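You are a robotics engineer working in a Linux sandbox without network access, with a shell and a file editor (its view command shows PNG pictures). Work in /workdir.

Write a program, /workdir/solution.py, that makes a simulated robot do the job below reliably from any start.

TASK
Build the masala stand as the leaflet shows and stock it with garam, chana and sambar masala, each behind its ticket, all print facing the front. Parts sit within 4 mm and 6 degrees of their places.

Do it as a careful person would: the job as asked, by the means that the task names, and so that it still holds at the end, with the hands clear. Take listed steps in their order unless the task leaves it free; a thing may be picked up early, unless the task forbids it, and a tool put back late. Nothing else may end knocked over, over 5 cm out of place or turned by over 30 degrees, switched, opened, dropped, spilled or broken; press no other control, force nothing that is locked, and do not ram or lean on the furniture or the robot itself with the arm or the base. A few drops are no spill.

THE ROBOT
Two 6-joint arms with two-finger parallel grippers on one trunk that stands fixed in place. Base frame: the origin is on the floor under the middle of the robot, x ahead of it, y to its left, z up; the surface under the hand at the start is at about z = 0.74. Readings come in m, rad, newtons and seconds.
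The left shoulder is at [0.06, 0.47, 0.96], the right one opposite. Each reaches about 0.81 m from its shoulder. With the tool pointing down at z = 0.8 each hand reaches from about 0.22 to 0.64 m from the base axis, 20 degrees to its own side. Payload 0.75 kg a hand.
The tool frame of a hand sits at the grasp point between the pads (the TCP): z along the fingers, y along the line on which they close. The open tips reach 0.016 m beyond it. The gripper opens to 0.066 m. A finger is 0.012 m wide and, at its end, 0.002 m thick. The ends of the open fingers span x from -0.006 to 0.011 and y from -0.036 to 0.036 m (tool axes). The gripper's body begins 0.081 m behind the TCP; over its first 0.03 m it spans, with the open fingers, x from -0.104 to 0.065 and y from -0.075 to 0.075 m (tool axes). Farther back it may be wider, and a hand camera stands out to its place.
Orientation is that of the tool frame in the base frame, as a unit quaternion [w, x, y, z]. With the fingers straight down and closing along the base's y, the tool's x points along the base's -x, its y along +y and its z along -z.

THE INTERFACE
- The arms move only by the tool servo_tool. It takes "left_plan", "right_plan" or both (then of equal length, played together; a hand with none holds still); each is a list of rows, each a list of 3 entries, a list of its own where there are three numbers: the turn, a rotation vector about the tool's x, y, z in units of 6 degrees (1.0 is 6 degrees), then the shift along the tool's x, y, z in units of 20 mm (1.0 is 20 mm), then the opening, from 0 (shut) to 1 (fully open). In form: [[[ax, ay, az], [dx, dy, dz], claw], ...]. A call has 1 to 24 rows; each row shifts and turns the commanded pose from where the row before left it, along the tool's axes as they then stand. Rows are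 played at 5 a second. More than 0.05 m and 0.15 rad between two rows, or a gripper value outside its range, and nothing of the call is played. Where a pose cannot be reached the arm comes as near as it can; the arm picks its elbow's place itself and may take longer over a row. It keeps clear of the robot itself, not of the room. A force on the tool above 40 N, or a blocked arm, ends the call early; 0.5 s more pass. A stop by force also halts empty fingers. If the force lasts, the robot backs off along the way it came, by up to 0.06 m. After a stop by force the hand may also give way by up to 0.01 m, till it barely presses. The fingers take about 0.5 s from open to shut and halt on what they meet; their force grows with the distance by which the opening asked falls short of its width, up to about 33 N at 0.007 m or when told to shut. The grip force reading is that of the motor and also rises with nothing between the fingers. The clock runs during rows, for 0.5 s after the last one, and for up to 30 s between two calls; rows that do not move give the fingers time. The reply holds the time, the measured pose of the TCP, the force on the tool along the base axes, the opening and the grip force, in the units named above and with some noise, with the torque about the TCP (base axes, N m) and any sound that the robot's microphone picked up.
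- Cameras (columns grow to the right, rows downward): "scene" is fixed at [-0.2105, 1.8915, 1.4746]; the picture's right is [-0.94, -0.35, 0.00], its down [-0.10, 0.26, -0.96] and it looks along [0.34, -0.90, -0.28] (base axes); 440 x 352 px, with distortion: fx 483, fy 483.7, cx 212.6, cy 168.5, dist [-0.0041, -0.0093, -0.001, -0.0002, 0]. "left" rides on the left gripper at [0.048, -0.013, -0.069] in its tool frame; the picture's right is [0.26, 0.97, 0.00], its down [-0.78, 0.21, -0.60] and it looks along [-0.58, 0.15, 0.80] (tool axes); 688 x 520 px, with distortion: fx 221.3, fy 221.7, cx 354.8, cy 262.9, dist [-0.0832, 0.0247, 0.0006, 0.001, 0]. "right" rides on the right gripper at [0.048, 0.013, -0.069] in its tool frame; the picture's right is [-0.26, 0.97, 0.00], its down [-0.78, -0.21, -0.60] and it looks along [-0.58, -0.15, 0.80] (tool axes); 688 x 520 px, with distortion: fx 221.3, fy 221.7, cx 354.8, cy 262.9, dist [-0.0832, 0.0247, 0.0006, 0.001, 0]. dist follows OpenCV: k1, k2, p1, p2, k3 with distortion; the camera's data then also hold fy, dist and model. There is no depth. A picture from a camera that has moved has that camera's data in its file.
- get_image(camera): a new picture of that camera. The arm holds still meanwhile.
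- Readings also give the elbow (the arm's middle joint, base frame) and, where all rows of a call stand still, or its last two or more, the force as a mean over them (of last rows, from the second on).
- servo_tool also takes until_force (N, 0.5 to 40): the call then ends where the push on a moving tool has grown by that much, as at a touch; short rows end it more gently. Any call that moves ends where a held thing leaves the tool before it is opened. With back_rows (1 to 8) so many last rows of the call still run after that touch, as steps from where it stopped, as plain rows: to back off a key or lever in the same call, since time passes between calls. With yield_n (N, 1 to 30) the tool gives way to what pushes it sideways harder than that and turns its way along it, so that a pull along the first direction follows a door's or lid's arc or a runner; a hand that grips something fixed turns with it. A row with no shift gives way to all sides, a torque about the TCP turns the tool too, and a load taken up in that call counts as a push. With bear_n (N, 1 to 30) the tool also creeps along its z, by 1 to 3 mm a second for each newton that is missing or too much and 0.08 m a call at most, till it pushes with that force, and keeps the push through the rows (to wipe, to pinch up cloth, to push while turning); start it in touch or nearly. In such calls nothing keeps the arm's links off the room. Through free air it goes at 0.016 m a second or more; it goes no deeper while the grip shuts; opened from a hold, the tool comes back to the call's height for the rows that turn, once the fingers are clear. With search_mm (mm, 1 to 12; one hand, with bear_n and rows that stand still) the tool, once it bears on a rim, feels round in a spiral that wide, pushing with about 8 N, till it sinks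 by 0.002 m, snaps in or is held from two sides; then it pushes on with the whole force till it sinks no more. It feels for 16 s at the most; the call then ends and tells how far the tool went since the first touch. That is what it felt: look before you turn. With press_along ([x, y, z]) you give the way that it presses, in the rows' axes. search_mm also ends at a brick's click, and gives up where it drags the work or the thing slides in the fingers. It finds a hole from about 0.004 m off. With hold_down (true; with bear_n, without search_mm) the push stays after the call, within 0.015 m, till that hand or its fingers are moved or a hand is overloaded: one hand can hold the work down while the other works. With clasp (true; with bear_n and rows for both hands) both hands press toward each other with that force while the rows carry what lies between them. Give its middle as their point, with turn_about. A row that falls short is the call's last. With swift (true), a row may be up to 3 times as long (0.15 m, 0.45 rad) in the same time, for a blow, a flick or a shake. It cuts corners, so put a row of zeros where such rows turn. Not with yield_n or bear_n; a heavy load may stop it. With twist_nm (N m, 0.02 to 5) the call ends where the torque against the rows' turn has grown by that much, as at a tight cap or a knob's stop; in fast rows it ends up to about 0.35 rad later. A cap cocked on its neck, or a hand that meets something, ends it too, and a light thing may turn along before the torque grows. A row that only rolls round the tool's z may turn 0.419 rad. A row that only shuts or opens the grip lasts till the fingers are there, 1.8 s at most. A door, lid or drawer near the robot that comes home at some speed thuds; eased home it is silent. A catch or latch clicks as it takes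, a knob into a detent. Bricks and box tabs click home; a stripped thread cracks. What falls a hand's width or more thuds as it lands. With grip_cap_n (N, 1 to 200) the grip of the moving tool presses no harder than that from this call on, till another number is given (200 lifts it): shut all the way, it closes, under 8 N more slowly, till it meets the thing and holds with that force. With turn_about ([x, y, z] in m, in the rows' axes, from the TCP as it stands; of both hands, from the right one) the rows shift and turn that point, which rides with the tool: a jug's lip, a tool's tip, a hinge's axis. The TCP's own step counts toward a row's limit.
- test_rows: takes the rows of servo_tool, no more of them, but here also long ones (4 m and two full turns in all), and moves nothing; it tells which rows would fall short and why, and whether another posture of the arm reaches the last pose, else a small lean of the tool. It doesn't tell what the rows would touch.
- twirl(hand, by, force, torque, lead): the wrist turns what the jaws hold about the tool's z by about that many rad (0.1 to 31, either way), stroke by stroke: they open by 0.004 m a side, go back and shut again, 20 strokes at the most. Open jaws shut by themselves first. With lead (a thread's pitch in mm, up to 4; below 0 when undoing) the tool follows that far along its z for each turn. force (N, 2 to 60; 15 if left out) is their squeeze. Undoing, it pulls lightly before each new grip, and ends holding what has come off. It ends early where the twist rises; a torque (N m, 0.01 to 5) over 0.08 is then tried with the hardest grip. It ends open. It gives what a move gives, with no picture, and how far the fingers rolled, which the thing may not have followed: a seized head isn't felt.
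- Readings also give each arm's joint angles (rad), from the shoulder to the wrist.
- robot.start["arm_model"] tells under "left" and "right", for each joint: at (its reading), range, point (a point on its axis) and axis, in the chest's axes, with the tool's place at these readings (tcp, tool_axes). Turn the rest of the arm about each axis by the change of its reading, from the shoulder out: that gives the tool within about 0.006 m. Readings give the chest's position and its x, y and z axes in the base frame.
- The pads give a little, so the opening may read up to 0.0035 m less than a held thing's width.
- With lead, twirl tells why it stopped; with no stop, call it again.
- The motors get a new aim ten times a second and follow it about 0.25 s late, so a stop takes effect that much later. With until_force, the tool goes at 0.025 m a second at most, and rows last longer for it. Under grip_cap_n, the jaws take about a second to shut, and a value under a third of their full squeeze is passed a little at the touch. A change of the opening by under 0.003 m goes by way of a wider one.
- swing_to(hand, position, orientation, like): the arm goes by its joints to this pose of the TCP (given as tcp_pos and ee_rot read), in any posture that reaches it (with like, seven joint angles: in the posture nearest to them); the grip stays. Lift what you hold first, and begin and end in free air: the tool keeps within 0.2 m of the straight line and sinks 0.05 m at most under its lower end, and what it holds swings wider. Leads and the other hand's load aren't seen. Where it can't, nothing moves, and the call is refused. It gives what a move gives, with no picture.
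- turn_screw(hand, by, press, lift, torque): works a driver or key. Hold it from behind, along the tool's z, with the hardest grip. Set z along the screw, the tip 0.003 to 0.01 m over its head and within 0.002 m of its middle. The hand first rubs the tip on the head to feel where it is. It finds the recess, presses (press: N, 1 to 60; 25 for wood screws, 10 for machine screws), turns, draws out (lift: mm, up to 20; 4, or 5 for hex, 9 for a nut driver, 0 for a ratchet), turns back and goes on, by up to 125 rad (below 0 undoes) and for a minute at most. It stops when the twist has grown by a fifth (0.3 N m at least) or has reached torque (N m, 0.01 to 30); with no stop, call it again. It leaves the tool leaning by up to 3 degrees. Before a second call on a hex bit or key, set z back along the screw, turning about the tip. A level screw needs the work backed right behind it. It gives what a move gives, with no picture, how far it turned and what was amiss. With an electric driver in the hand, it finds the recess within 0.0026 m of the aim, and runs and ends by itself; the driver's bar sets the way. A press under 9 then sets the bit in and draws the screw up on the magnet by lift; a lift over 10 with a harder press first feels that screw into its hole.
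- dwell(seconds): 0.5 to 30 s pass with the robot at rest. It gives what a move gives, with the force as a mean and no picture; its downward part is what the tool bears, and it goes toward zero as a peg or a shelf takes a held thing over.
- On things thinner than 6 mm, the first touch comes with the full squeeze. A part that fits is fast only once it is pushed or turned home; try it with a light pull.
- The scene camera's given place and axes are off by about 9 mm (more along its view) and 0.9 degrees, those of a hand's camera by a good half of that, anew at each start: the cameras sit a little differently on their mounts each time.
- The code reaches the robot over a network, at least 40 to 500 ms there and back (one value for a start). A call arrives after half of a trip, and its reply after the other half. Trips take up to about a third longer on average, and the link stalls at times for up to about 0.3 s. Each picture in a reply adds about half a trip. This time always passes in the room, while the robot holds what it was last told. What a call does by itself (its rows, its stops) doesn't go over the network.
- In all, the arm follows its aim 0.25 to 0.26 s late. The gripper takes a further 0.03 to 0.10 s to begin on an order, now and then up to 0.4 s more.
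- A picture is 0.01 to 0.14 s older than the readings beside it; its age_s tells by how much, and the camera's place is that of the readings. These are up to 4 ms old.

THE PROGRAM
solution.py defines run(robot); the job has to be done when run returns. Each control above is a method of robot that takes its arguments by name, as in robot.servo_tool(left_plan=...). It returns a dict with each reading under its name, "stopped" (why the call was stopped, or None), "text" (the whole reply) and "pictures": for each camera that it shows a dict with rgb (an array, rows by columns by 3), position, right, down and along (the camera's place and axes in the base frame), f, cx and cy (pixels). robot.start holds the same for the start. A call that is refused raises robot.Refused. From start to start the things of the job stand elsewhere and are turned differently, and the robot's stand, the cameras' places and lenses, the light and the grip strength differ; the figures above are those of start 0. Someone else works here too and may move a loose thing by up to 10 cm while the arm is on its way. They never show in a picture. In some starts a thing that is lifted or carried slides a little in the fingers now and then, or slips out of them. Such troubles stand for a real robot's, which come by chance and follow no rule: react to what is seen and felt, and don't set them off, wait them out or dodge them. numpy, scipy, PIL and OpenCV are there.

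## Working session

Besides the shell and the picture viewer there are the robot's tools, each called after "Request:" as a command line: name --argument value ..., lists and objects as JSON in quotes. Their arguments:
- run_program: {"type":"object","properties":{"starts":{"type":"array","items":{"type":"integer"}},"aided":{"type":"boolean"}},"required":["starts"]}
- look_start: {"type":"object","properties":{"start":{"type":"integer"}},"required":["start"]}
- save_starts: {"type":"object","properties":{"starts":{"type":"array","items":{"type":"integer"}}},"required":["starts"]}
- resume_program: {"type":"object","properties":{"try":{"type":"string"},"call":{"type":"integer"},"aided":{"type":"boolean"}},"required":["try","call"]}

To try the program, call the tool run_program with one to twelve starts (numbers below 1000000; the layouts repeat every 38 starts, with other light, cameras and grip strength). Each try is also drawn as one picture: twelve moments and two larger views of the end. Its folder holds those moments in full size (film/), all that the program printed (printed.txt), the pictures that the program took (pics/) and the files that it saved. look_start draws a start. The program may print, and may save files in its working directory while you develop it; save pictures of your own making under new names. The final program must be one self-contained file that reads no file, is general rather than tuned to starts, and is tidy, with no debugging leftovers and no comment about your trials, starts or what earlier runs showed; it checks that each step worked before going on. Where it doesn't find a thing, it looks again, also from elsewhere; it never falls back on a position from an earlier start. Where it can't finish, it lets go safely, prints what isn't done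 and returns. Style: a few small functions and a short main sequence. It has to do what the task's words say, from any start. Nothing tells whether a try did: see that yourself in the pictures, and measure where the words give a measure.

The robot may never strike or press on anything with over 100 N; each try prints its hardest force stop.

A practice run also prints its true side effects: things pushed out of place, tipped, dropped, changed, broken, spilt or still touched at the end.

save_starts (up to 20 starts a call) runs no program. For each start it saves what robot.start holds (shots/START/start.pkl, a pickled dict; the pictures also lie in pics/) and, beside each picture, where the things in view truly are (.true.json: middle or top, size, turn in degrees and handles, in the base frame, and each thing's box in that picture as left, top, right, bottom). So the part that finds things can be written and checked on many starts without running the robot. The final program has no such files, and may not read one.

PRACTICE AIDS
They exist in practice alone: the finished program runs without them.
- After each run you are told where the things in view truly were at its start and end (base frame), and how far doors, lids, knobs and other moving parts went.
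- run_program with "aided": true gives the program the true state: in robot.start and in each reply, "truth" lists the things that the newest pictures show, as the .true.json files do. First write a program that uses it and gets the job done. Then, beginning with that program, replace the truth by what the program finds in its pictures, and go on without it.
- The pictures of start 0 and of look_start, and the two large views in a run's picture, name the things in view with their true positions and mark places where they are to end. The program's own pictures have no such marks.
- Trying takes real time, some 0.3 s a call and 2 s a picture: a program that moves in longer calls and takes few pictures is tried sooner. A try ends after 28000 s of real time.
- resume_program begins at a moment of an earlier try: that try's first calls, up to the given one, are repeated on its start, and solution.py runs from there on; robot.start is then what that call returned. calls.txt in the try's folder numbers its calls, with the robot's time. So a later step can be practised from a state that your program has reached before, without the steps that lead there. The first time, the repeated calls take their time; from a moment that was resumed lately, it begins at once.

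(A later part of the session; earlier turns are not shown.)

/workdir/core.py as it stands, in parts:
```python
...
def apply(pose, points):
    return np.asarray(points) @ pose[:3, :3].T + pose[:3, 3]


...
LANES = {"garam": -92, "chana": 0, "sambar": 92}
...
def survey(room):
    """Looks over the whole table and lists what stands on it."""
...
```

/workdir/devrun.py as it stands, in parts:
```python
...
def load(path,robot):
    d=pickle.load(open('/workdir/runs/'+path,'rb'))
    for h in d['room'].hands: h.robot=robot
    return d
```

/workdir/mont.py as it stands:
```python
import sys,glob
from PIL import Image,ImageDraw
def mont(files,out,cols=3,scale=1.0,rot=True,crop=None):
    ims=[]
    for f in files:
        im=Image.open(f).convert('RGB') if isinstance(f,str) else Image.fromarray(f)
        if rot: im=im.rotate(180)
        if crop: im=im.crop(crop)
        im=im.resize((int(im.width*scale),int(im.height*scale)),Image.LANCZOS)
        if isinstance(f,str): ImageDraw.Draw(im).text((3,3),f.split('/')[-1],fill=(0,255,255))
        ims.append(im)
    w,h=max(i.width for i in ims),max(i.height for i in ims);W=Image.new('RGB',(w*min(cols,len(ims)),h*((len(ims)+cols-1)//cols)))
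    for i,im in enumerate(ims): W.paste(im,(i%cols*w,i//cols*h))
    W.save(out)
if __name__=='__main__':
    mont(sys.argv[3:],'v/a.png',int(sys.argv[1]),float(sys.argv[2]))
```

Request:
run_program --starts '[0,1,2,3,4,5,6,7,8,9,10,12]' --aided true

```text
start 0: the program ran to its end; ended at 140 s after 65 calls; force stops 0; side effects: none; picture: runs/017_start0/film.png
truly, at the start (base frame, m): stepped stand base middle [0.579, -0.065, 0.78], turned -92.0 degrees; lane divider middle [0.576, -0.271, 0.802], turned -91.0 degrees; lane divider middle [0.575, -0.307, 0.802], turned -91.0 degrees; lane divider middle [0.575, -0.343, 0.802], turned -91.0 degrees; lane divider middle [0.574, -0.379, 0.802], turned -91.0 degrees; header post middle [0.434, -0.471, 0.838], turned -72.0 degrees; header post middle [0.482, -0.455, 0.838], turned -72.0 degrees; header sign middle [0.362, -0.059, 0.775], turned -101.0 degrees; ticket rail middle [0.292, -0.05, 0.75], turned -90.0 degrees; price ticket middle [0.34, -0.275, 0.767], turned -86.0 degrees; price ticket middle [0.379, -0.273, 0.767], turned -86.0 degrees; price ticket middle [0.3, -0.278, 0.767], turned -86.0 degrees; organic chana masala box middle [0.296, 0.165, 0.795], turned -133.0 degrees; organic garam masala box middle [0.299, 0.272, 0.795], turned -89.0 degrees; organic sambar masala box middle [0.33, 0.381, 0.795], turned -88.0 degrees; organic garam masala box middle [0.439, 0.216, 0.795], turned -88.0 degrees
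truly, at the end (base frame, m): stepped stand base middle [0.579, -0.065, 0.78], turned -92.0 degrees; lane divider middle [0.576, -0.271, 0.802], turned -91.0 degrees; lane divider middle [0.575, -0.307, 0.802], turned -91.0 degrees; lane divider middle [0.575, -0.343, 0.802], turned -91.0 degrees; lane divider middle [0.574, -0.379, 0.802], turned -91.0 degrees; header post middle [0.434, -0.471, 0.838], turned -72.0 degrees; header post middle [0.482, -0.455, 0.838], turned -72.0 degrees; header sign middle [0.362, -0.059, 0.775], turned -101.0 degrees; ticket rail middle [0.292, -0.05, 0.75], turned -90.0 degrees; price ticket middle [0.34, -0.275, 0.767], turned -86.0 degrees; price ticket middle [0.379, -0.273, 0.767], turned -86.0 degrees; price ticket middle [0.3, -0.278, 0.767], turned -86.0 degrees; organic chana masala box middle [0.296, 0.165, 0.795], turned -133.0 degrees; organic garam masala box middle [0.299, 0.272, 0.795], turned -89.0 degrees; organic sambar masala box middle [0.33, 0.381, 0.795], turned -88.0 degrees; organic garam masala box middle [0.439, 0.216, 0.795], turned -88.0 degrees
24 26 gauge [-8.6  0.2] -1.0 mrad, worst 0.7 mm 248

start 1: the program ran to its end; ended at 141 s after 66 calls; force stops 0; side effects: none; picture: runs/017_start1/film.png
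truly, at the start (base frame, m): stepped stand base middle [0.584, 0.059, 0.78], turned -88.0 degrees; lane divider middle [0.681, -0.158, 0.802], turned -101.0 degrees; lane divider middle [0.674, -0.193, 0.802], turned -101.0 degrees; lane divider middle [0.667, -0.229, 0.802], turned -101.0 degrees; lane divider middle [0.661, -0.264, 0.802], turned -101.0 degrees; header post middle [0.485, -0.376, 0.838], turned -102.0 degrees; header post middle [0.533, -0.386, 0.838], turned -102.0 degrees; header sign middle [0.414, 0.001, 0.775], turned -93.0 degrees; ticket rail middle [0.322, 0.088, 0.75], turned -90.0 degrees; price ticket middle [0.391, -0.263, 0.767], turned -76.0 degrees; price ticket middle [0.43, -0.253, 0.767], turned -76.0 degrees; price ticket middle [0.352, -0.272, 0.767], turned -76.0 degrees; organic chana masala box middle [0.352, 0.328, 0.795], turned -88.0 degrees; organic garam masala box middle [0.328, 0.465, 0.795], turned -128.0 degrees; organic sambar masala box middle [0.426, 0.404, 0.795], turned -86.0 degrees; organic garam masala box middle [0.488, 0.296, 0.795], turned -77.0 degrees
truly, at the end (base frame, m): stepped stand base middle [0.584, 0.059, 0.78], turned -88.0 degrees; lane divider middle [0.681, -0.158, 0.802], turned -101.0 degrees; lane divider middle [0.674, -0.193, 0.802], turned -101.0 degrees; lane divider middle [0.667, -0.229, 0.802], turned -101.0 degrees; lane divider middle [0.661, -0.264, 0.802], turned -101.0 degrees; header post middle [0.485, -0.376, 0.838], turned -102.0 degrees; header post middle [0.533, -0.386, 0.838], turned -102.0 degrees; header sign middle [0.414, 0.001, 0.775], turned -93.0 degrees; ticket rail middle [0.322, 0.088, 0.75], turned -90.0 degrees; price ticket middle [0.391, -0.263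, 0.767], turned -76.0 degrees; price ticket middle [0.43, -0.253, 0.767], turned -76.0 degrees; price ticket middle [0.352, -0.272, 0.767], turned -76.0 degrees; organic chana masala box middle [0.352, 0.328, 0.795], turned -88.0 degrees; organic garam masala box middle [0.328, 0.465, 0.795], turned -128.0 degrees; organic sambar masala box middle [0.426, 0.404, 0.795], turned -86.0 degrees; organic garam masala box middle [0.488, 0.296, 0.795], turned -77.0 degrees
24 26 gauge [-1.5 -1.7] -8.3 mrad, worst 0.8 mm 220

start 2: the program ran to its end; ended at 135 s after 66 calls; force stops 0; side effects: none; picture: runs/017_start2/film.png
truly, at the start (base frame, m): stepped stand base middle [0.561, 0.142, 0.78], turned -91.0 degrees; lane divider middle [0.627, -0.068, 0.802], turned -90.0 degrees; lane divider middle [0.627, -0.104, 0.802], turned -90.0 degrees; lane divider middle [0.627, -0.14, 0.802], turned -90.0 degrees; lane divider middle [0.626, -0.176, 0.802], turned -90.0 degrees; header post middle [0.567, -0.262, 0.838], turned -98.0 degrees; header post middle [0.617, -0.269, 0.838], turned -98.0 degrees; header sign middle [0.401, 0.133, 0.775], turned -87.0 degrees; ticket rail middle [0.329, 0.102, 0.75], turned -87.0 degrees; price ticket middle [0.442, -0.104, 0.767], turned -85.0 degrees; price ticket middle [0.482, -0.1, 0.767], turned -85.0 degrees; price ticket middle [0.402, -0.107, 0.767], turned -85.0 degrees; organic chana masala box middle [0.359, 0.356, 0.795], turned -84.0 degrees; organic garam masala box middle [0.343, 0.443, 0.795], turned 169.0 degrees; organic sambar masala box middle [0.402, 0.53, 0.795], turned -80.0 degrees; organic garam masala box middle [0.48, 0.621, 0.795], turned 161.0 degrees
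truly, at the end (base frame, m): stepped stand base middle [0.561, 0.142, 0.78], turned -91.0 degrees; lane divider middle [0.627, -0.068, 0.802], turned -90.0 degrees; lane divider middle [0.627, -0.104, 0.802], turned -90.0 degrees; lane divider middle [0.627, -0.14, 0.802], turned -90.0 degrees; lane divider middle [0.626, -0.176, 0.802], turned -90.0 degrees; header post middle [0.567, -0.262, 0.838], turned -98.0 degrees; header post middle [0.617, -0.269, 0.838], turned -98.0 degrees; header sign middle [0.401, 0.133, 0.775], turned -87.0 degrees; ticket rail middle [0.329, 0.102, 0.75], turned -87.0 degrees; price ticket middle [0.442, -0.104, 0.767], turned -85.0 degrees; price ticket middle [0.482, -0.1, 0.767], turned -85.0 degrees; price ticket middle [0.402, -0.107, 0.767], turned -85.0 degrees; organic chana masala box middle [0.359, 0.356, 0.795], turned -84.0 degrees; organic garam masala box middle [0.343, 0.443, 0.795], turned 169.0 degrees; organic sambar masala box middle [0.402, 0.53, 0.795], turned -80.0 degrees; organic garam masala box middle [0.48, 0.621, 0.795], turned 161.0 degrees
24 26 gauge [-2.2 -4. ] -10.3 mrad, worst 0.6 mm 234

start 3: the program ran to its end; ended at 148 s after 66 calls; force stops 0; side effects: none; picture: runs/017_start3/film.png
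truly, at the start (base frame, m): stepped stand base middle [0.589, -0.082, 0.78], turned 167.0 degrees; lane divider middle [0.573, -0.286, 0.802], turned -89.0 degrees; lane divider middle [0.574, -0.322, 0.802], turned -89.0 degrees; lane divider middle [0.574, -0.358, 0.802], turned -89.0 degrees; lane divider middle [0.575, -0.394, 0.802], turned -89.0 degrees; header post middle [0.476, -0.475, 0.838], turned -101.0 degrees; header post middle [0.525, -0.485, 0.838], turned -101.0 degrees; header sign middle [0.341, -0.033, 0.775], turned -88.0 degrees; ticket rail middle [0.271, -0.09, 0.75], turned -90.0 degrees; price ticket middle [0.339, -0.379, 0.767], turned -58.0 degrees; price ticket middle [0.373, -0.358, 0.767], turned -58.0 degrees; price ticket middle [0.305, -0.4, 0.767], turned -58.0 degrees; organic chana masala box middle [0.483, 0.436, 0.795], turned 27.0 degrees; organic garam masala box middle [0.348, 0.426, 0.795], turned 129.0 degrees; organic sambar masala box middle [0.358, 0.306, 0.795], turned -81.0 degrees; organic garam masala box middle [0.458, 0.169, 0.795], turned -100.0 degrees
truly, at the end (base frame, m): stepped stand base middle [0.589, -0.082, 0.78], turned 167.0 degrees; lane divider middle [0.573, -0.286, 0.802], turned -89.0 degrees; lane divider middle [0.574, -0.322, 0.802], turned -89.0 degrees; lane divider middle [0.574, -0.358, 0.802], turned -89.0 degrees; lane divider middle [0.575, -0.394, 0.802], turned -89.0 degrees; header post middle [0.476, -0.475, 0.838], turned -101.0 degrees; header post middle [0.525, -0.485, 0.838], turned -101.0 degrees; header sign middle [0.341, -0.033, 0.775], turned -88.0 degrees; ticket rail middle [0.271, -0.09, 0.75], turned -90.0 degrees; organic chana masala box middle [0.483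, 0.436, 0.795], turned 27.0 degrees; organic garam masala box middle [0.348, 0.426, 0.795], turned 129.0 degrees; organic sambar masala box middle [0.358, 0.306, 0.795], turned -81.0 degrees; organic garam masala box middle [0.458, 0.169, 0.795], turned -100.0 degrees; organic chana masala box middle [0.447, 0.301, 0.795], turned 73.0 degrees; organic sambar masala box middle [0.537, 0.178, 0.795], turned -87.0 degrees; organic chana masala box middle [0.631, 0.171, 0.795], turned -76.0 degrees
24 26 gauge [-1.9  2.5] 5.3 mrad, worst 0.6 mm 247

start 4: the program ran to its end; ended at 159 s after 65 calls; force stops 0; side effects: none; picture: runs/017_start4/film.png
truly, at the start (base frame, m): stepped stand base middle [0.535, 0.038, 0.78], turned -89.0 degrees; lane divider middle [0.586, -0.182, 0.802], turned -97.0 degrees; lane divider middle [0.582, -0.218, 0.802], turned -97.0 degrees; lane divider middle [0.577, -0.254, 0.802], turned -97.0 degrees; lane divider middle [0.572, -0.289, 0.802], turned -97.0 degrees; header post middle [0.401, -0.393, 0.838], turned -73.0 degrees; header post middle [0.448, -0.378, 0.838], turned -73.0 degrees; header sign middle [0.372, 0.021, 0.775], turned -86.0 degrees; ticket rail middle [0.29, 0.032, 0.75], turned 94.0 degrees; price ticket middle [0.38, -0.206, 0.767], turned -80.0 degrees; price ticket middle [0.42, -0.199, 0.767], turned -80.0 degrees; price ticket middle [0.341, -0.213, 0.767], turned -80.0 degrees; organic chana masala box middle [0.302, 0.297, 0.795], turned -94.0 degrees; organic garam masala box middle [0.368, 0.581, 0.795], turned -107.0 degrees; organic sambar masala box middle [0.365, 0.408, 0.795], turned -95.0 degrees; organic garam masala box middle [0.51, 0.311, 0.795], turned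 -7.0 degrees
truly, at the end (base frame, m): stepped stand base middle [0.535, 0.038, 0.78], turned -89.0 degrees; lane divider middle [0.586, -0.182, 0.802], turned -97.0 degrees; lane divider middle [0.582, -0.218, 0.802], turned -97.0 degrees; lane divider middle [0.577, -0.254, 0.802], turned -97.0 degrees; lane divider middle [0.572, -0.289, 0.802], turned -97.0 degrees; header post middle [0.401, -0.393, 0.838], turned -73.0 degrees; header post middle [0.448, -0.378, 0.838], turned -73.0 degrees; header sign middle [0.372, 0.021, 0.775], turned -86.0 degrees; ticket rail middle [0.29, 0.032, 0.75], turned 94.0 degrees; price ticket middle [0.38, -0.206, 0.767], turned -80.0 degrees; price ticket middle [0.42, -0.199, 0.767], turned -80.0 degrees; price ticket middle [0.341, -0.213, 0.767], turned -80.0 degrees; organic chana masala box middle [0.302, 0.297, 0.795], turned -94.0 degrees; organic garam masala box middle [0.368, 0.581, 0.795], turned -107.0 degrees; organic sambar masala box middle [0.365, 0.408, 0.795], turned -95.0 degrees; organic garam masala box middle [0.51, 0.311, 0.795], turned -7.0 degrees
24 26 gauge [-5.  -5.5] -9.4 mrad, worst 0.7 mm 231

start 5: the program ran to its end; ended at 163 s after 65 calls; force stops 0; side effects: none; picture: runs/017_start5/film.png
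truly, at the start (base frame, m): stepped stand base middle [0.588, 0.083, 0.78], turned -96.0 degrees; lane divider middle [0.555, -0.137, 0.802], turned -88.0 degrees; lane divider middle [0.556, -0.173, 0.802], turned -88.0 degrees; lane divider middle [0.558, -0.209, 0.802], turned -88.0 degrees; lane divider middle [0.559, -0.245, 0.802], turned -88.0 degrees; header post middle [0.614, -0.35, 0.838], turned -85.0 degrees; header post middle [0.663, -0.345, 0.838], turned -85.0 degrees; header sign middle [0.406, 0.081, 0.775], turned -87.0 degrees; ticket rail middle [0.344, 0.069, 0.75], turned 93.0 degrees; price ticket middle [0.385, -0.166, 0.767], turned -91.0 degrees; price ticket middle [0.425, -0.166, 0.767], turned -91.0 degrees; price ticket middle [0.345, -0.165, 0.767], turned -91.0 degrees; organic chana masala box middle [0.347, 0.297, 0.795], turned -177.0 degrees; organic garam masala box middle [0.369, 0.457, 0.795], turned 51.0 degrees; organic sambar masala box middle [0.353, 0.563, 0.795], turned -14.0 degrees; organic garam masala box middle [0.711, 0.358, 0.795], turned 96.0 degrees
truly, at the end (base frame, m): stepped stand base middle [0.588, 0.083, 0.78], turned -96.0 degrees; lane divider middle [0.555, -0.137, 0.802], turned -88.0 degrees; lane divider middle [0.556, -0.173, 0.802], turned -88.0 degrees; lane divider middle [0.558, -0.209, 0.802], turned -88.0 degrees; lane divider middle [0.559, -0.245, 0.802], turned -88.0 degrees; header post middle [0.614, -0.35, 0.838], turned -85.0 degrees; header sign middle [0.406, 0.081, 0.775], turned -87.0 degrees; ticket rail middle [0.344, 0.069, 0.75], turned 93.0 degrees; price ticket middle [0.385, -0.166, 0.767], turned -91.0 degrees; price ticket middle [0.425, -0.166, 0.767], turned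 -91.0 degrees; price ticket middle [0.345, -0.165, 0.767], turned -91.0 degrees; organic chana masala box middle [0.347, 0.297, 0.795], turned -177.0 degrees; organic garam masala box middle [0.369, 0.457, 0.795], turned 51.0 degrees; organic sambar masala box middle [0.353, 0.563, 0.795], turned -14.0 degrees; organic garam masala box middle [0.711, 0.358, 0.795], turned 96.0 degrees; organic chana masala box middle [0.59, 0.623, 0.795], turned 16.0 degrees
24 25 gauge [ 6.8 -1.8] -27.5 mrad, worst 60.4 mm 261

start 6: the program ran to its end; ended at 139 s after 65 calls; force stops 0; side effects: none; picture: runs/017_start6/film.png
truly, at the start (base frame, m): stepped stand base middle [0.556, -0.064, 0.78], turned -94.0 degrees; lane divider middle [0.559, -0.287, 0.802], turned -94.0 degrees; lane divider middle [0.556, -0.323, 0.802], turned -94.0 degrees; lane divider middle [0.554, -0.359, 0.802], turned -94.0 degrees; lane divider middle [0.552, -0.395, 0.802], turned -94.0 degrees; header post middle [0.481, -0.467, 0.838], turned -97.0 degrees; header post middle [0.531, -0.473, 0.838], turned -97.0 degrees; header sign middle [0.351, -0.08, 0.775], turned -95.0 degrees; ticket rail middle [0.273, -0.039, 0.75], turned -88.0 degrees; price ticket middle [0.343, -0.312, 0.767], turned -63.0 degrees; price ticket middle [0.378, -0.294, 0.767], turned -63.0 degrees; price ticket middle [0.307, -0.331, 0.767], turned -63.0 degrees; organic chana masala box middle [0.294, 0.212, 0.795], turned -175.0 degrees; organic garam masala box middle [0.29, 0.399, 0.795], turned -109.0 degrees; organic sambar masala box middle [0.375, 0.421, 0.795], turned -101.0 degrees; organic garam masala box middle [0.46, 0.221, 0.795], turned -86.0 degrees
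truly, at the end (base frame, m): stepped stand base middle [0.556, -0.064, 0.78], turned -94.0 degrees; lane divider middle [0.559, -0.287, 0.802], turned -94.0 degrees; lane divider middle [0.556, -0.323, 0.802], turned -94.0 degrees; lane divider middle [0.554, -0.359, 0.802], turned -94.0 degrees; lane divider middle [0.552, -0.395, 0.802], turned -94.0 degrees; header post middle [0.481, -0.467, 0.838], turned -97.0 degrees; header post middle [0.531, -0.473, 0.838], turned -97.0 degrees; header sign middle [0.351, -0.08, 0.775], turned -95.0 degrees; ticket rail middle [0.273, -0.039, 0.75], turned -88.0 degrees; price ticket middle [0.343, -0.312, 0.767], turned -63.0 degrees; price ticket middle [0.378, -0.294, 0.767], turned -63.0 degrees; organic chana masala box middle [0.294, 0.212, 0.795], turned -175.0 degrees; organic garam masala box middle [0.29, 0.399, 0.795], turned -109.0 degrees; organic sambar masala box middle [0.375, 0.421, 0.795], turned -101.0 degrees; organic garam masala box middle [0.46, 0.221, 0.795], turned -86.0 degrees; organic chana masala box middle [0.471, 0.412, 0.795], turned -23.0 degrees
24 26 gauge [ 6.4 -0.3] 3.7 mrad, worst 0.6 mm 245

start 7: the program ran to its end; ended at 132 s after 64 calls; force stops 0; side effects: none; picture: runs/017_start7/film.png
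truly, at the start (base frame, m): stepped stand base middle [0.573, 0.022, 0.78], turned 13.0 degrees; lane divider middle [0.523, -0.176, 0.802], turned -90.0 degrees; lane divider middle [0.523, -0.212, 0.802], turned -90.0 degrees; lane divider middle [0.523, -0.248, 0.802], turned -90.0 degrees; lane divider middle [0.523, -0.284, 0.802], turned -90.0 degrees; header post middle [0.589, -0.398, 0.838], turned -90.0 degrees; header post middle [0.639, -0.399, 0.838], turned -90.0 degrees; header sign middle [0.339, 0.025, 0.775], turned -81.0 degrees; ticket rail middle [0.271, 0.017, 0.75], turned -91.0 degrees; price ticket middle [0.328, -0.259, 0.767], turned -88.0 degrees; price ticket middle [0.368, -0.257, 0.767], turned -88.0 degrees; price ticket middle [0.288, -0.26, 0.767], turned -88.0 degrees; organic chana masala box middle [0.305, 0.334, 0.795], turned 112.0 degrees; organic garam masala box middle [0.302, 0.473, 0.795], turned -102.0 degrees; organic sambar masala box middle [0.443, 0.468, 0.795], turned -122.0 degrees; organic garam masala box middle [0.438, 0.328, 0.795], turned -90.0 degrees
truly, at the end (base frame, m): stepped stand base middle [0.573, 0.022, 0.78], turned 13.0 degrees; lane divider middle [0.523, -0.176, 0.802], turned -90.0 degrees; lane divider middle [0.523, -0.212, 0.802], turned -90.0 degrees; lane divider middle [0.523, -0.248, 0.802], turned -90.0 degrees; lane divider middle [0.523, -0.284, 0.802], turned -90.0 degrees; header post middle [0.589, -0.398, 0.838], turned -90.0 degrees; header sign middle [0.339, 0.025, 0.775], turned -81.0 degrees; ticket rail middle [0.271, 0.017, 0.75], turned -91.0 degrees; price ticket middle [0.328, -0.259, 0.767], turned -88.0 degrees; price ticket middle [0.368, -0.257, 0.767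], turned -88.0 degrees; price ticket middle [0.288, -0.26, 0.767], turned -88.0 degrees; organic chana masala box middle [0.305, 0.334, 0.795], turned 112.0 degrees; organic garam masala box middle [0.302, 0.473, 0.795], turned -102.0 degrees; organic sambar masala box middle [0.443, 0.468, 0.795], turned -122.0 degrees; organic garam masala box middle [0.438, 0.328, 0.795], turned -90.0 degrees; organic chana masala box middle [0.654, 0.443, 0.795], turned 154.0 degrees
24 22 gauge [10.8 -2.5] 15.2 mrad, worst 152.2 mm 210

start 8: the program ran to its end; ended at 150 s after 65 calls; force stops 0; side effects: none; picture: runs/017_start8/film.png
truly, at the start (base frame, m): stepped stand base middle [0.613, 0.024, 0.78], turned -12.0 degrees; lane divider middle [0.554, -0.184, 0.802], turned -86.0 degrees; lane divider middle [0.556, -0.22, 0.802], turned -86.0 degrees; lane divider middle [0.559, -0.256, 0.802], turned -86.0 degrees; lane divider middle [0.561, -0.291, 0.802], turned -86.0 degrees; header post middle [0.567, -0.385, 0.838], turned -112.0 degrees; header post middle [0.613, -0.404, 0.838], turned -112.0 degrees; header sign middle [0.361, 0.038, 0.775], turned -100.0 degrees; ticket rail middle [0.285, 0.062, 0.75], turned -92.0 degrees; price ticket middle [0.369, -0.257, 0.767], turned -104.0 degrees; price ticket middle [0.408, -0.266, 0.767], turned -104.0 degrees; price ticket middle [0.33, -0.247, 0.767], turned -104.0 degrees; organic chana masala box middle [0.291, 0.366, 0.795], turned 74.0 degrees; organic garam masala box middle [0.443, 0.29, 0.795], turned -103.0 degrees; organic sambar masala box middle [0.542, 0.52, 0.795], turned -127.0 degrees; organic garam masala box middle [0.432, 0.43, 0.795], turned 175.0 degrees
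truly, at the end (base frame, m): stepped stand base middle [0.613, 0.024, 0.78], turned -12.0 degrees; lane divider middle [0.554, -0.184, 0.802], turned -86.0 degrees; lane divider middle [0.556, -0.22, 0.802], turned -86.0 degrees; lane divider middle [0.559, -0.256, 0.802], turned -86.0 degrees; lane divider middle [0.561, -0.291, 0.802], turned -86.0 degrees; header post middle [0.567, -0.385, 0.838], turned -112.0 degrees; header post middle [0.613, -0.404, 0.838], turned -112.0 degrees; header sign middle [0.361, 0.038, 0.775], turned -100.0 degrees; ticket rail middle [0.285, 0.062, 0.75], turned -92.0 degrees; price ticket middle [0.408, -0.266, 0.767], turned -104.0 degrees; price ticket middle [0.33, -0.247, 0.767], turned -104.0 degrees; organic garam masala box middle [0.443, 0.29, 0.795], turned -103.0 degrees; organic garam masala box middle [0.432, 0.43, 0.795], turned 175.0 degrees; organic chana masala box middle [0.319, 0.519, 0.795], turned -179.0 degrees; organic sambar masala box middle [0.546, 0.26, 0.795], turned -127.0 degrees; organic chana masala box middle [0.643, 0.273, 0.795], turned 119.0 degrees
24 26 gauge [-0.6 -1.8] -8.8 mrad, worst 0.8 mm 252

start 9: the program ran to its end; ended at 144 s after 65 calls; force stops 0; side effects: none; picture: runs/017_start9/film.png
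truly, at the start (base frame, m): stepped stand base middle [0.64, -0.081, 0.78], turned 176.0 degrees; lane divider middle [0.583, -0.279, 0.802], turned -91.0 degrees; lane divider middle [0.582, -0.315, 0.802], turned -91.0 degrees; lane divider middle [0.581, -0.351, 0.802], turned -91.0 degrees; lane divider middle [0.581, -0.387, 0.802], turned -91.0 degrees; header post middle [0.492, -0.46, 0.838], turned -93.0 degrees; header post middle [0.542, -0.463, 0.838], turned -93.0 degrees; header sign middle [0.342, -0.014, 0.775], turned -90.0 degrees; ticket rail middle [0.295, -0.111, 0.75], turned -89.0 degrees; price ticket middle [0.389, -0.347, 0.767], turned -60.0 degrees; price ticket middle [0.423, -0.327, 0.767], turned -60.0 degrees; price ticket middle [0.354, -0.367, 0.767], turned -60.0 degrees; organic chana masala box middle [0.297, 0.244, 0.795], turned 8.0 degrees; organic garam masala box middle [0.387, 0.413, 0.795], turned 140.0 degrees; organic sambar masala box middle [0.389, 0.309, 0.795], turned -81.0 degrees; organic garam masala box middle [0.504, 0.124, 0.795], turned -117.0 degrees
truly, at the end (base frame, m): stepped stand base middle [0.64, -0.081, 0.78], turned 176.0 degrees; lane divider middle [0.583, -0.279, 0.802], turned -91.0 degrees; lane divider middle [0.582, -0.315, 0.802], turned -91.0 degrees; lane divider middle [0.581, -0.351, 0.802], turned -91.0 degrees; lane divider middle [0.581, -0.387, 0.802], turned -91.0 degrees; header post middle [0.492, -0.46, 0.838], turned -93.0 degrees; header post middle [0.542, -0.463, 0.838], turned -93.0 degrees; header sign middle [0.342, -0.014, 0.775], turned -90.0 degrees; ticket rail middle [0.295, -0.111, 0.75], turned -89.0 degrees; organic chana masala box middle [0.297,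 0.244, 0.795], turned 8.0 degrees; organic garam masala box middle [0.387, 0.413, 0.795], turned 140.0 degrees; organic sambar masala box middle [0.389, 0.309, 0.795], turned -81.0 degrees; organic garam masala box middle [0.504, 0.124, 0.795], turned -117.0 degrees; organic chana masala box middle [0.627, 0.417, 0.795], turned 109.0 degrees; organic sambar masala box middle [0.428, 0.064, 0.795], turned 88.0 degrees; organic chana masala box middle [0.604, 0.148, 0.795], turned -131.0 degrees
24 26 gauge [0.2 1.6] 1.3 mrad, worst 0.8 mm 248

start 10: the program ran to its end; ended at 158 s after 70 calls; force stops 0; side effects: none; picture: runs/017_start10/film.png
truly, at the start (base frame, m): stepped stand base middle [0.545, 0.015, 0.78], turned -80.0 degrees; lane divider middle [0.526, -0.231, 0.802], turned -83.0 degrees; lane divider middle [0.531, -0.267, 0.802], turned -83.0 degrees; lane divider middle [0.535, -0.302, 0.802], turned -83.0 degrees; lane divider middle [0.54, -0.338, 0.802], turned -83.0 degrees; header post middle [0.608, -0.46, 0.838], turned -62.0 degrees; header post middle [0.652, -0.437, 0.838], turned -62.0 degrees; header sign middle [0.366, 0.025, 0.775], turned -91.0 degrees; ticket rail middle [0.302, 0.01, 0.75], turned -84.0 degrees; price ticket middle [0.33, -0.237, 0.767], turned -77.0 degrees; price ticket middle [0.369, -0.228, 0.767], turned -77.0 degrees; price ticket middle [0.292, -0.246, 0.767], turned -77.0 degrees; organic chana masala box middle [0.305, 0.279, 0.795], turned 68.0 degrees; organic garam masala box middle [0.333, 0.508, 0.795], turned -54.0 degrees; organic sambar masala box middle [0.373, 0.401, 0.795], turned -102.0 degrees; organic garam masala box middle [0.488, 0.264, 0.795], turned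 -88.0 degrees
truly, at the end (base frame, m): stepped stand base middle [0.545, 0.015, 0.78], turned -80.0 degrees; lane divider middle [0.526, -0.231, 0.802], turned -83.0 degrees; lane divider middle [0.531, -0.267, 0.802], turned -83.0 degrees; header post middle [0.652, -0.437, 0.838], turned -62.0 degrees; header sign middle [0.366, 0.025, 0.775], turned -91.0 degrees; ticket rail middle [0.302, 0.01, 0.75], turned -84.0 degrees; price ticket middle [0.33, -0.237, 0.767], turned -77.0 degrees; price ticket middle [0.369, -0.228, 0.767], turned -77.0 degrees; organic chana masala box middle [0.305, 0.279, 0.795], turned 68.0 degrees; organic garam masala box middle [0.333, 0.508, 0.795], turned -54.0 degrees; organic sambar masala box middle [0.373, 0.401, 0.795], turned -102.0 degrees; organic garam masala box middle [0.488, 0.264, 0.795], turned -88.0 degrees; organic chana masala box middle [0.463, 0.425, 0.795], turned 91.0 degrees; organic sambar masala box middle [0.591, 0.45, 0.795], turned 169.0 degrees; organic chana masala box middle [0.594, 0.241, 0.795], turned 173.0 degrees; organic sambar masala box middle [0.634, 0.356, 0.795], turned 36.0 degrees
24 26 gauge [5.7 2.6] 5.1 mrad, worst 1.4 mm 235

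start 12: the program ran to its end; ended at 136 s after 66 calls; force stops 0; side effects: none; picture: runs/017_start12/film.png
truly, at the start (base frame, m): stepped stand base middle [0.55, 0.151, 0.78], turned -98.0 degrees; lane divider middle [0.527, -0.078, 0.802], turned -87.0 degrees; lane divider middle [0.529, -0.114, 0.802], turned -87.0 degrees; lane divider middle [0.531, -0.15, 0.802], turned -87.0 degrees; lane divider middle [0.532, -0.186, 0.802], turned -87.0 degrees; header post middle [0.596, -0.291, 0.838], turned -103.0 degrees; header post middle [0.644, -0.303, 0.838], turned -103.0 degrees; header sign middle [0.341, 0.147, 0.775], turned -88.0 degrees; ticket rail middle [0.287, 0.135, 0.75], turned -87.0 degrees; price ticket middle [0.341, -0.129, 0.767], turned -74.0 degrees; price ticket middle [0.38, -0.118, 0.767], turned -74.0 degrees; price ticket middle [0.303, -0.141, 0.767], turned -74.0 degrees; organic chana masala box middle [0.301, 0.362, 0.795], turned 76.0 degrees; organic garam masala box middle [0.612, 0.422, 0.795], turned -3.0 degrees; organic sambar masala box middle [0.441, 0.496, 0.795], turned -12.0 degrees; organic garam masala box middle [0.328, 0.479, 0.795], turned 0.0 degrees
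truly, at the end (base frame, m): stepped stand base middle [0.55, 0.151, 0.78], turned -98.0 degrees; lane divider middle [0.527, -0.078, 0.802], turned -87.0 degrees; lane divider middle [0.529, -0.114, 0.802], turned -87.0 degrees; lane divider middle [0.531, -0.15, 0.802], turned -87.0 degrees; lane divider middle [0.532, -0.186, 0.802], turned -87.0 degrees; header post middle [0.596, -0.291, 0.838], turned -103.0 degrees; header post middle [0.644, -0.303, 0.838], turned -103.0 degrees; header sign middle [0.341, 0.147, 0.775], turned -88.0 degrees; ticket rail middle [0.287, 0.135, 0.75], turned -87.0 degrees; price ticket middle [0.341, -0.129, 0.767], turned -74.0 degrees; price ticket middle [0.38, -0.118, 0.767], turned -74.0 degrees; price ticket middle [0.303, -0.141, 0.767], turned -74.0 degrees; organic chana masala box middle [0.301, 0.362, 0.795], turned 76.0 degrees; organic garam masala box middle [0.612, 0.422, 0.795], turned -3.0 degrees; organic sambar masala box middle [0.441, 0.496, 0.795], turned -12.0 degrees; organic garam masala box middle [0.328, 0.479, 0.795], turned 0.0 degrees
24 26 gauge [2.3 3.2] 7.5 mrad, worst 1.0 mm 248
```

```bash
cd /workdir && cat >> dv.py <<'E'
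def surveyed(s):
    d=pickle.load(open(sorted(glob.glob(f'/workdir/runs/*_start{s}/survey.pkl'))[-1],'rb'))
    for h in d['room'].hands: h.__dict__.setdefault('way',np.zeros(6))
    return d
COL=dict(garam=(255,60,60),chana=(255,220,0),sambar=(0,220,0),other=(150,100,255),base=(200,110,110),sign=(255,160,0),rail=(255,255,200))
def chart(things,title='',k=330,extra=(),table=None):
    im=np.zeros((int(.8*k),int(1.7*k),3),np.uint8)
    px=lambda P:np.c_[(.85-P[:,1])*k,(.95-P[:,0])*k].round().astype(np.int32)
    for y in(.47,-.47): cv2.circle(im,tuple(px(np.array([[.06,y]]))[0].tolist()),int(.6*k),(50,50,90),1)
    if table is not None: cv2.polylines(im,[px(np.array([(table[0][i],table[1][j]) for i,j in((0,0),(0,1),(1,1),(1,0))]))],True,(120,120,120))
    for t in [*things,*extra]:
        c=(0,255,255) if t in extra else COL.get(t.name,(200,160,100));cv2.polylines(im,[cv2.convexHull(px(apply(t.pose,t.shape.corners)))],True,c)
        if t.name in('base','sign',*LANES): cv2.polylines(im,[px(apply(t.pose,[(0,t.shape.low[1],0),(0,t.shape.low[1]-.015,0)]))],False,c)
    cv2.putText(im,str(title),(5,18),0,.55,(255,255,255));return im
E
cat > t16.py <<'E'
from dv import *
import collections
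ims=[]
for s in range(13):
    d=surveyed(s);ims.append(chart(d['room'].things,s))
    if len(d['room'].things)<26: print(s,collections.Counter(t.name for t in d['room'].things))
mont(ims,'v/a.png',3,1,False)
E
python3 t16.py
```

```text
5 Counter({'divider': 4, 'chana': 3, 'sambar': 3, 'ticket': 3, 'other': 2, 'garam': 2, 'post': 2, 'base': 1, 'sign': 1, 'rail': 1, 'divider rack': 1, 'ticket rack': 1, 'post rack': 1})
7 Counter({'divider': 4, 'chana': 3, 'sambar': 3, 'ticket': 3, 'other': 2, 'garam': 2, 'base': 1, 'sign': 1, 'rail': 1, 'divider rack': 1, 'ticket rack': 1})
```

View /workdir/v/a.png

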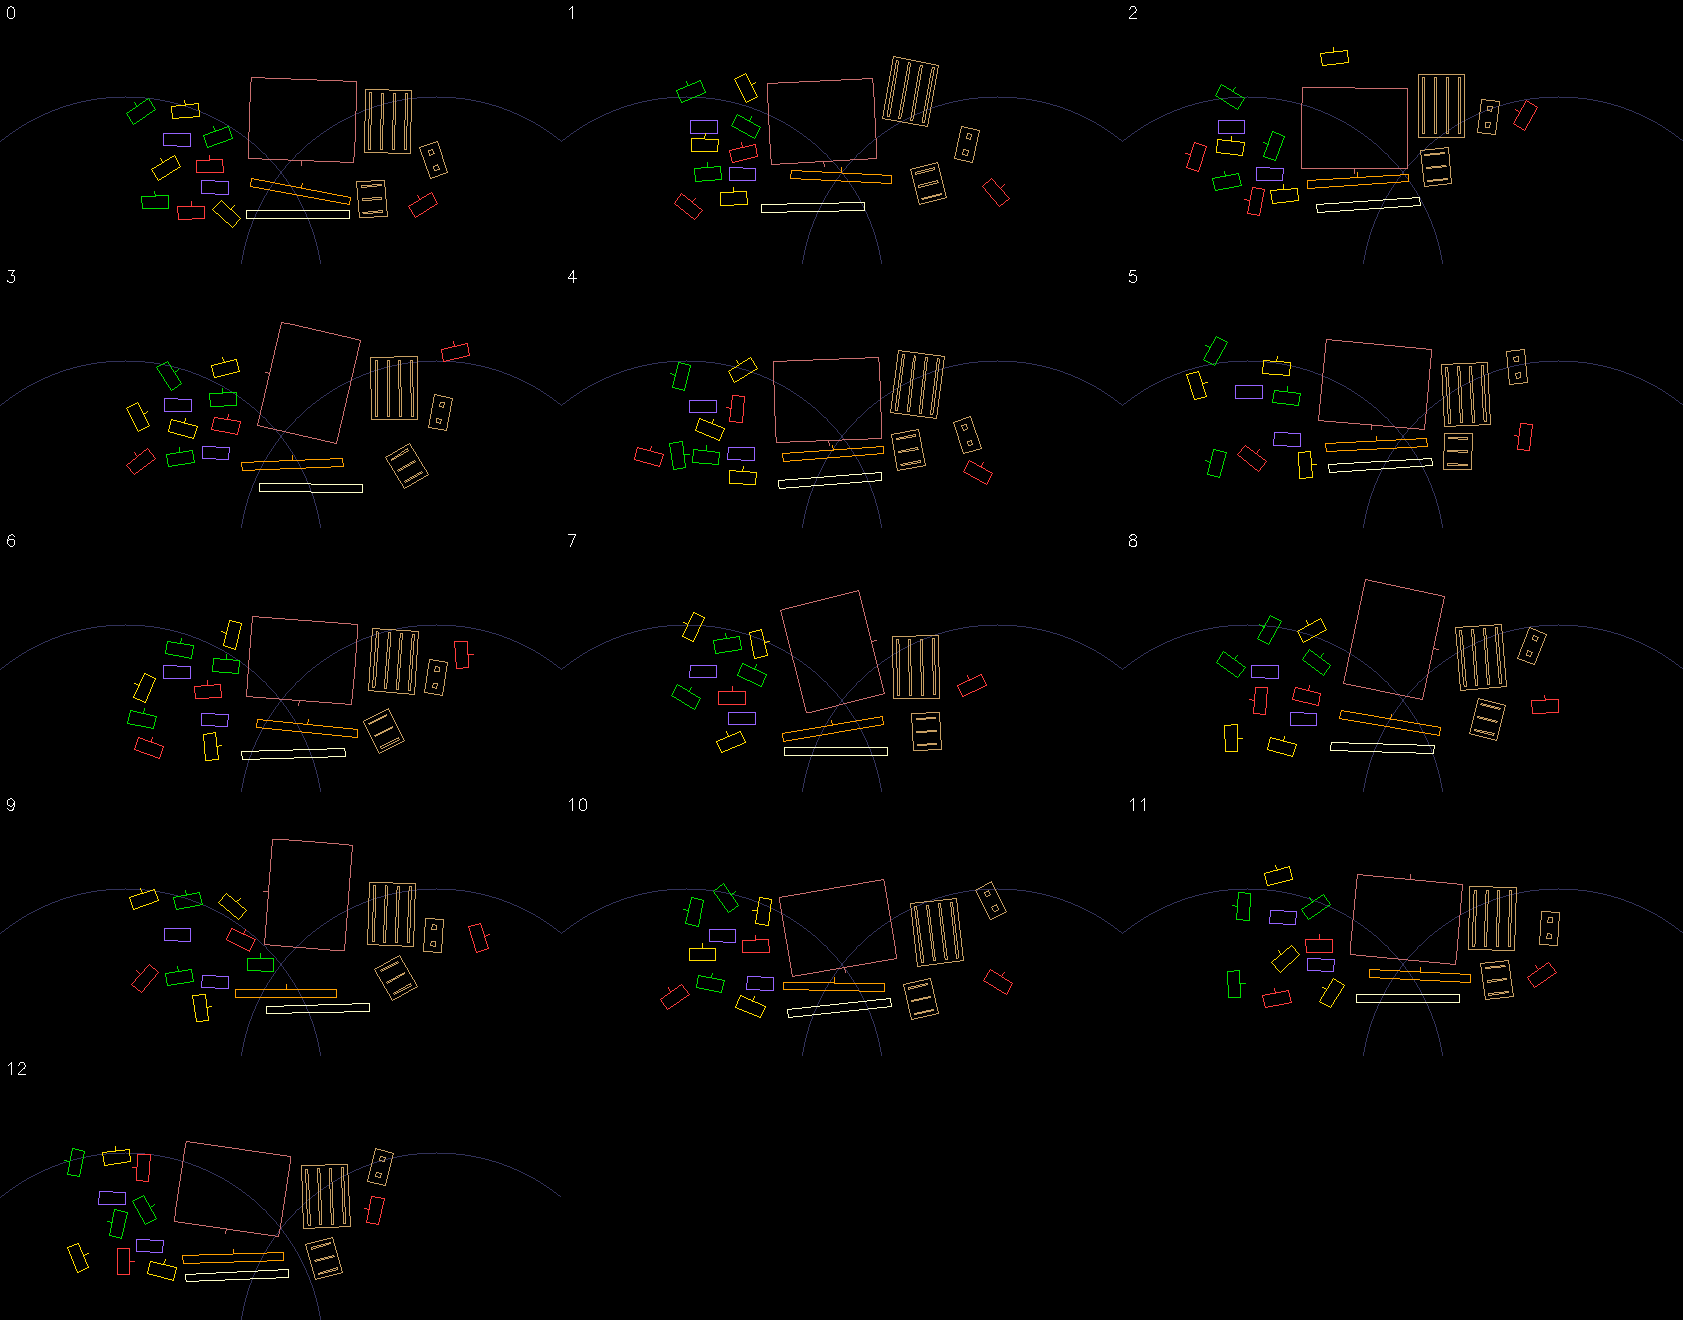

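```bash
cd /workdir && ls && wc -l src/*.py
```

```text
M0.pkl
__pycache__
an6.py
an9.py
ba0.py
base5.pkl
base5b.pkl
base5c.pkl
build.sh
c5.npy
cal.py
cal15r.pkl
core.py
dev.py
devrun.py
dv.py
fake.py
fing.pkl
fing0.py
fing1.py
fitbase.py
kin.py
lay.py
mont.py
mounts.pkl
pics
replay.py
runs
shots
shp.py
solution.py
src
start0
t1.py
t10.py
t11.py
t12.py
t13.py
t14.py
t15.py
t16.py
t2.py
t3.py
t4.py
t5.py
t6.py
t7.py
t8.py
t9.py
tab.py
v
vis.py
   79 src/a_geometry.py
  108 src/b_shapes.py
   67 src/c_arm.py
  160 src/d_view.py
  101 src/e_fit.py
   89 src/f_find.py
  157 src/g_hand.py
  140 src/h_room.py
  901 total
```

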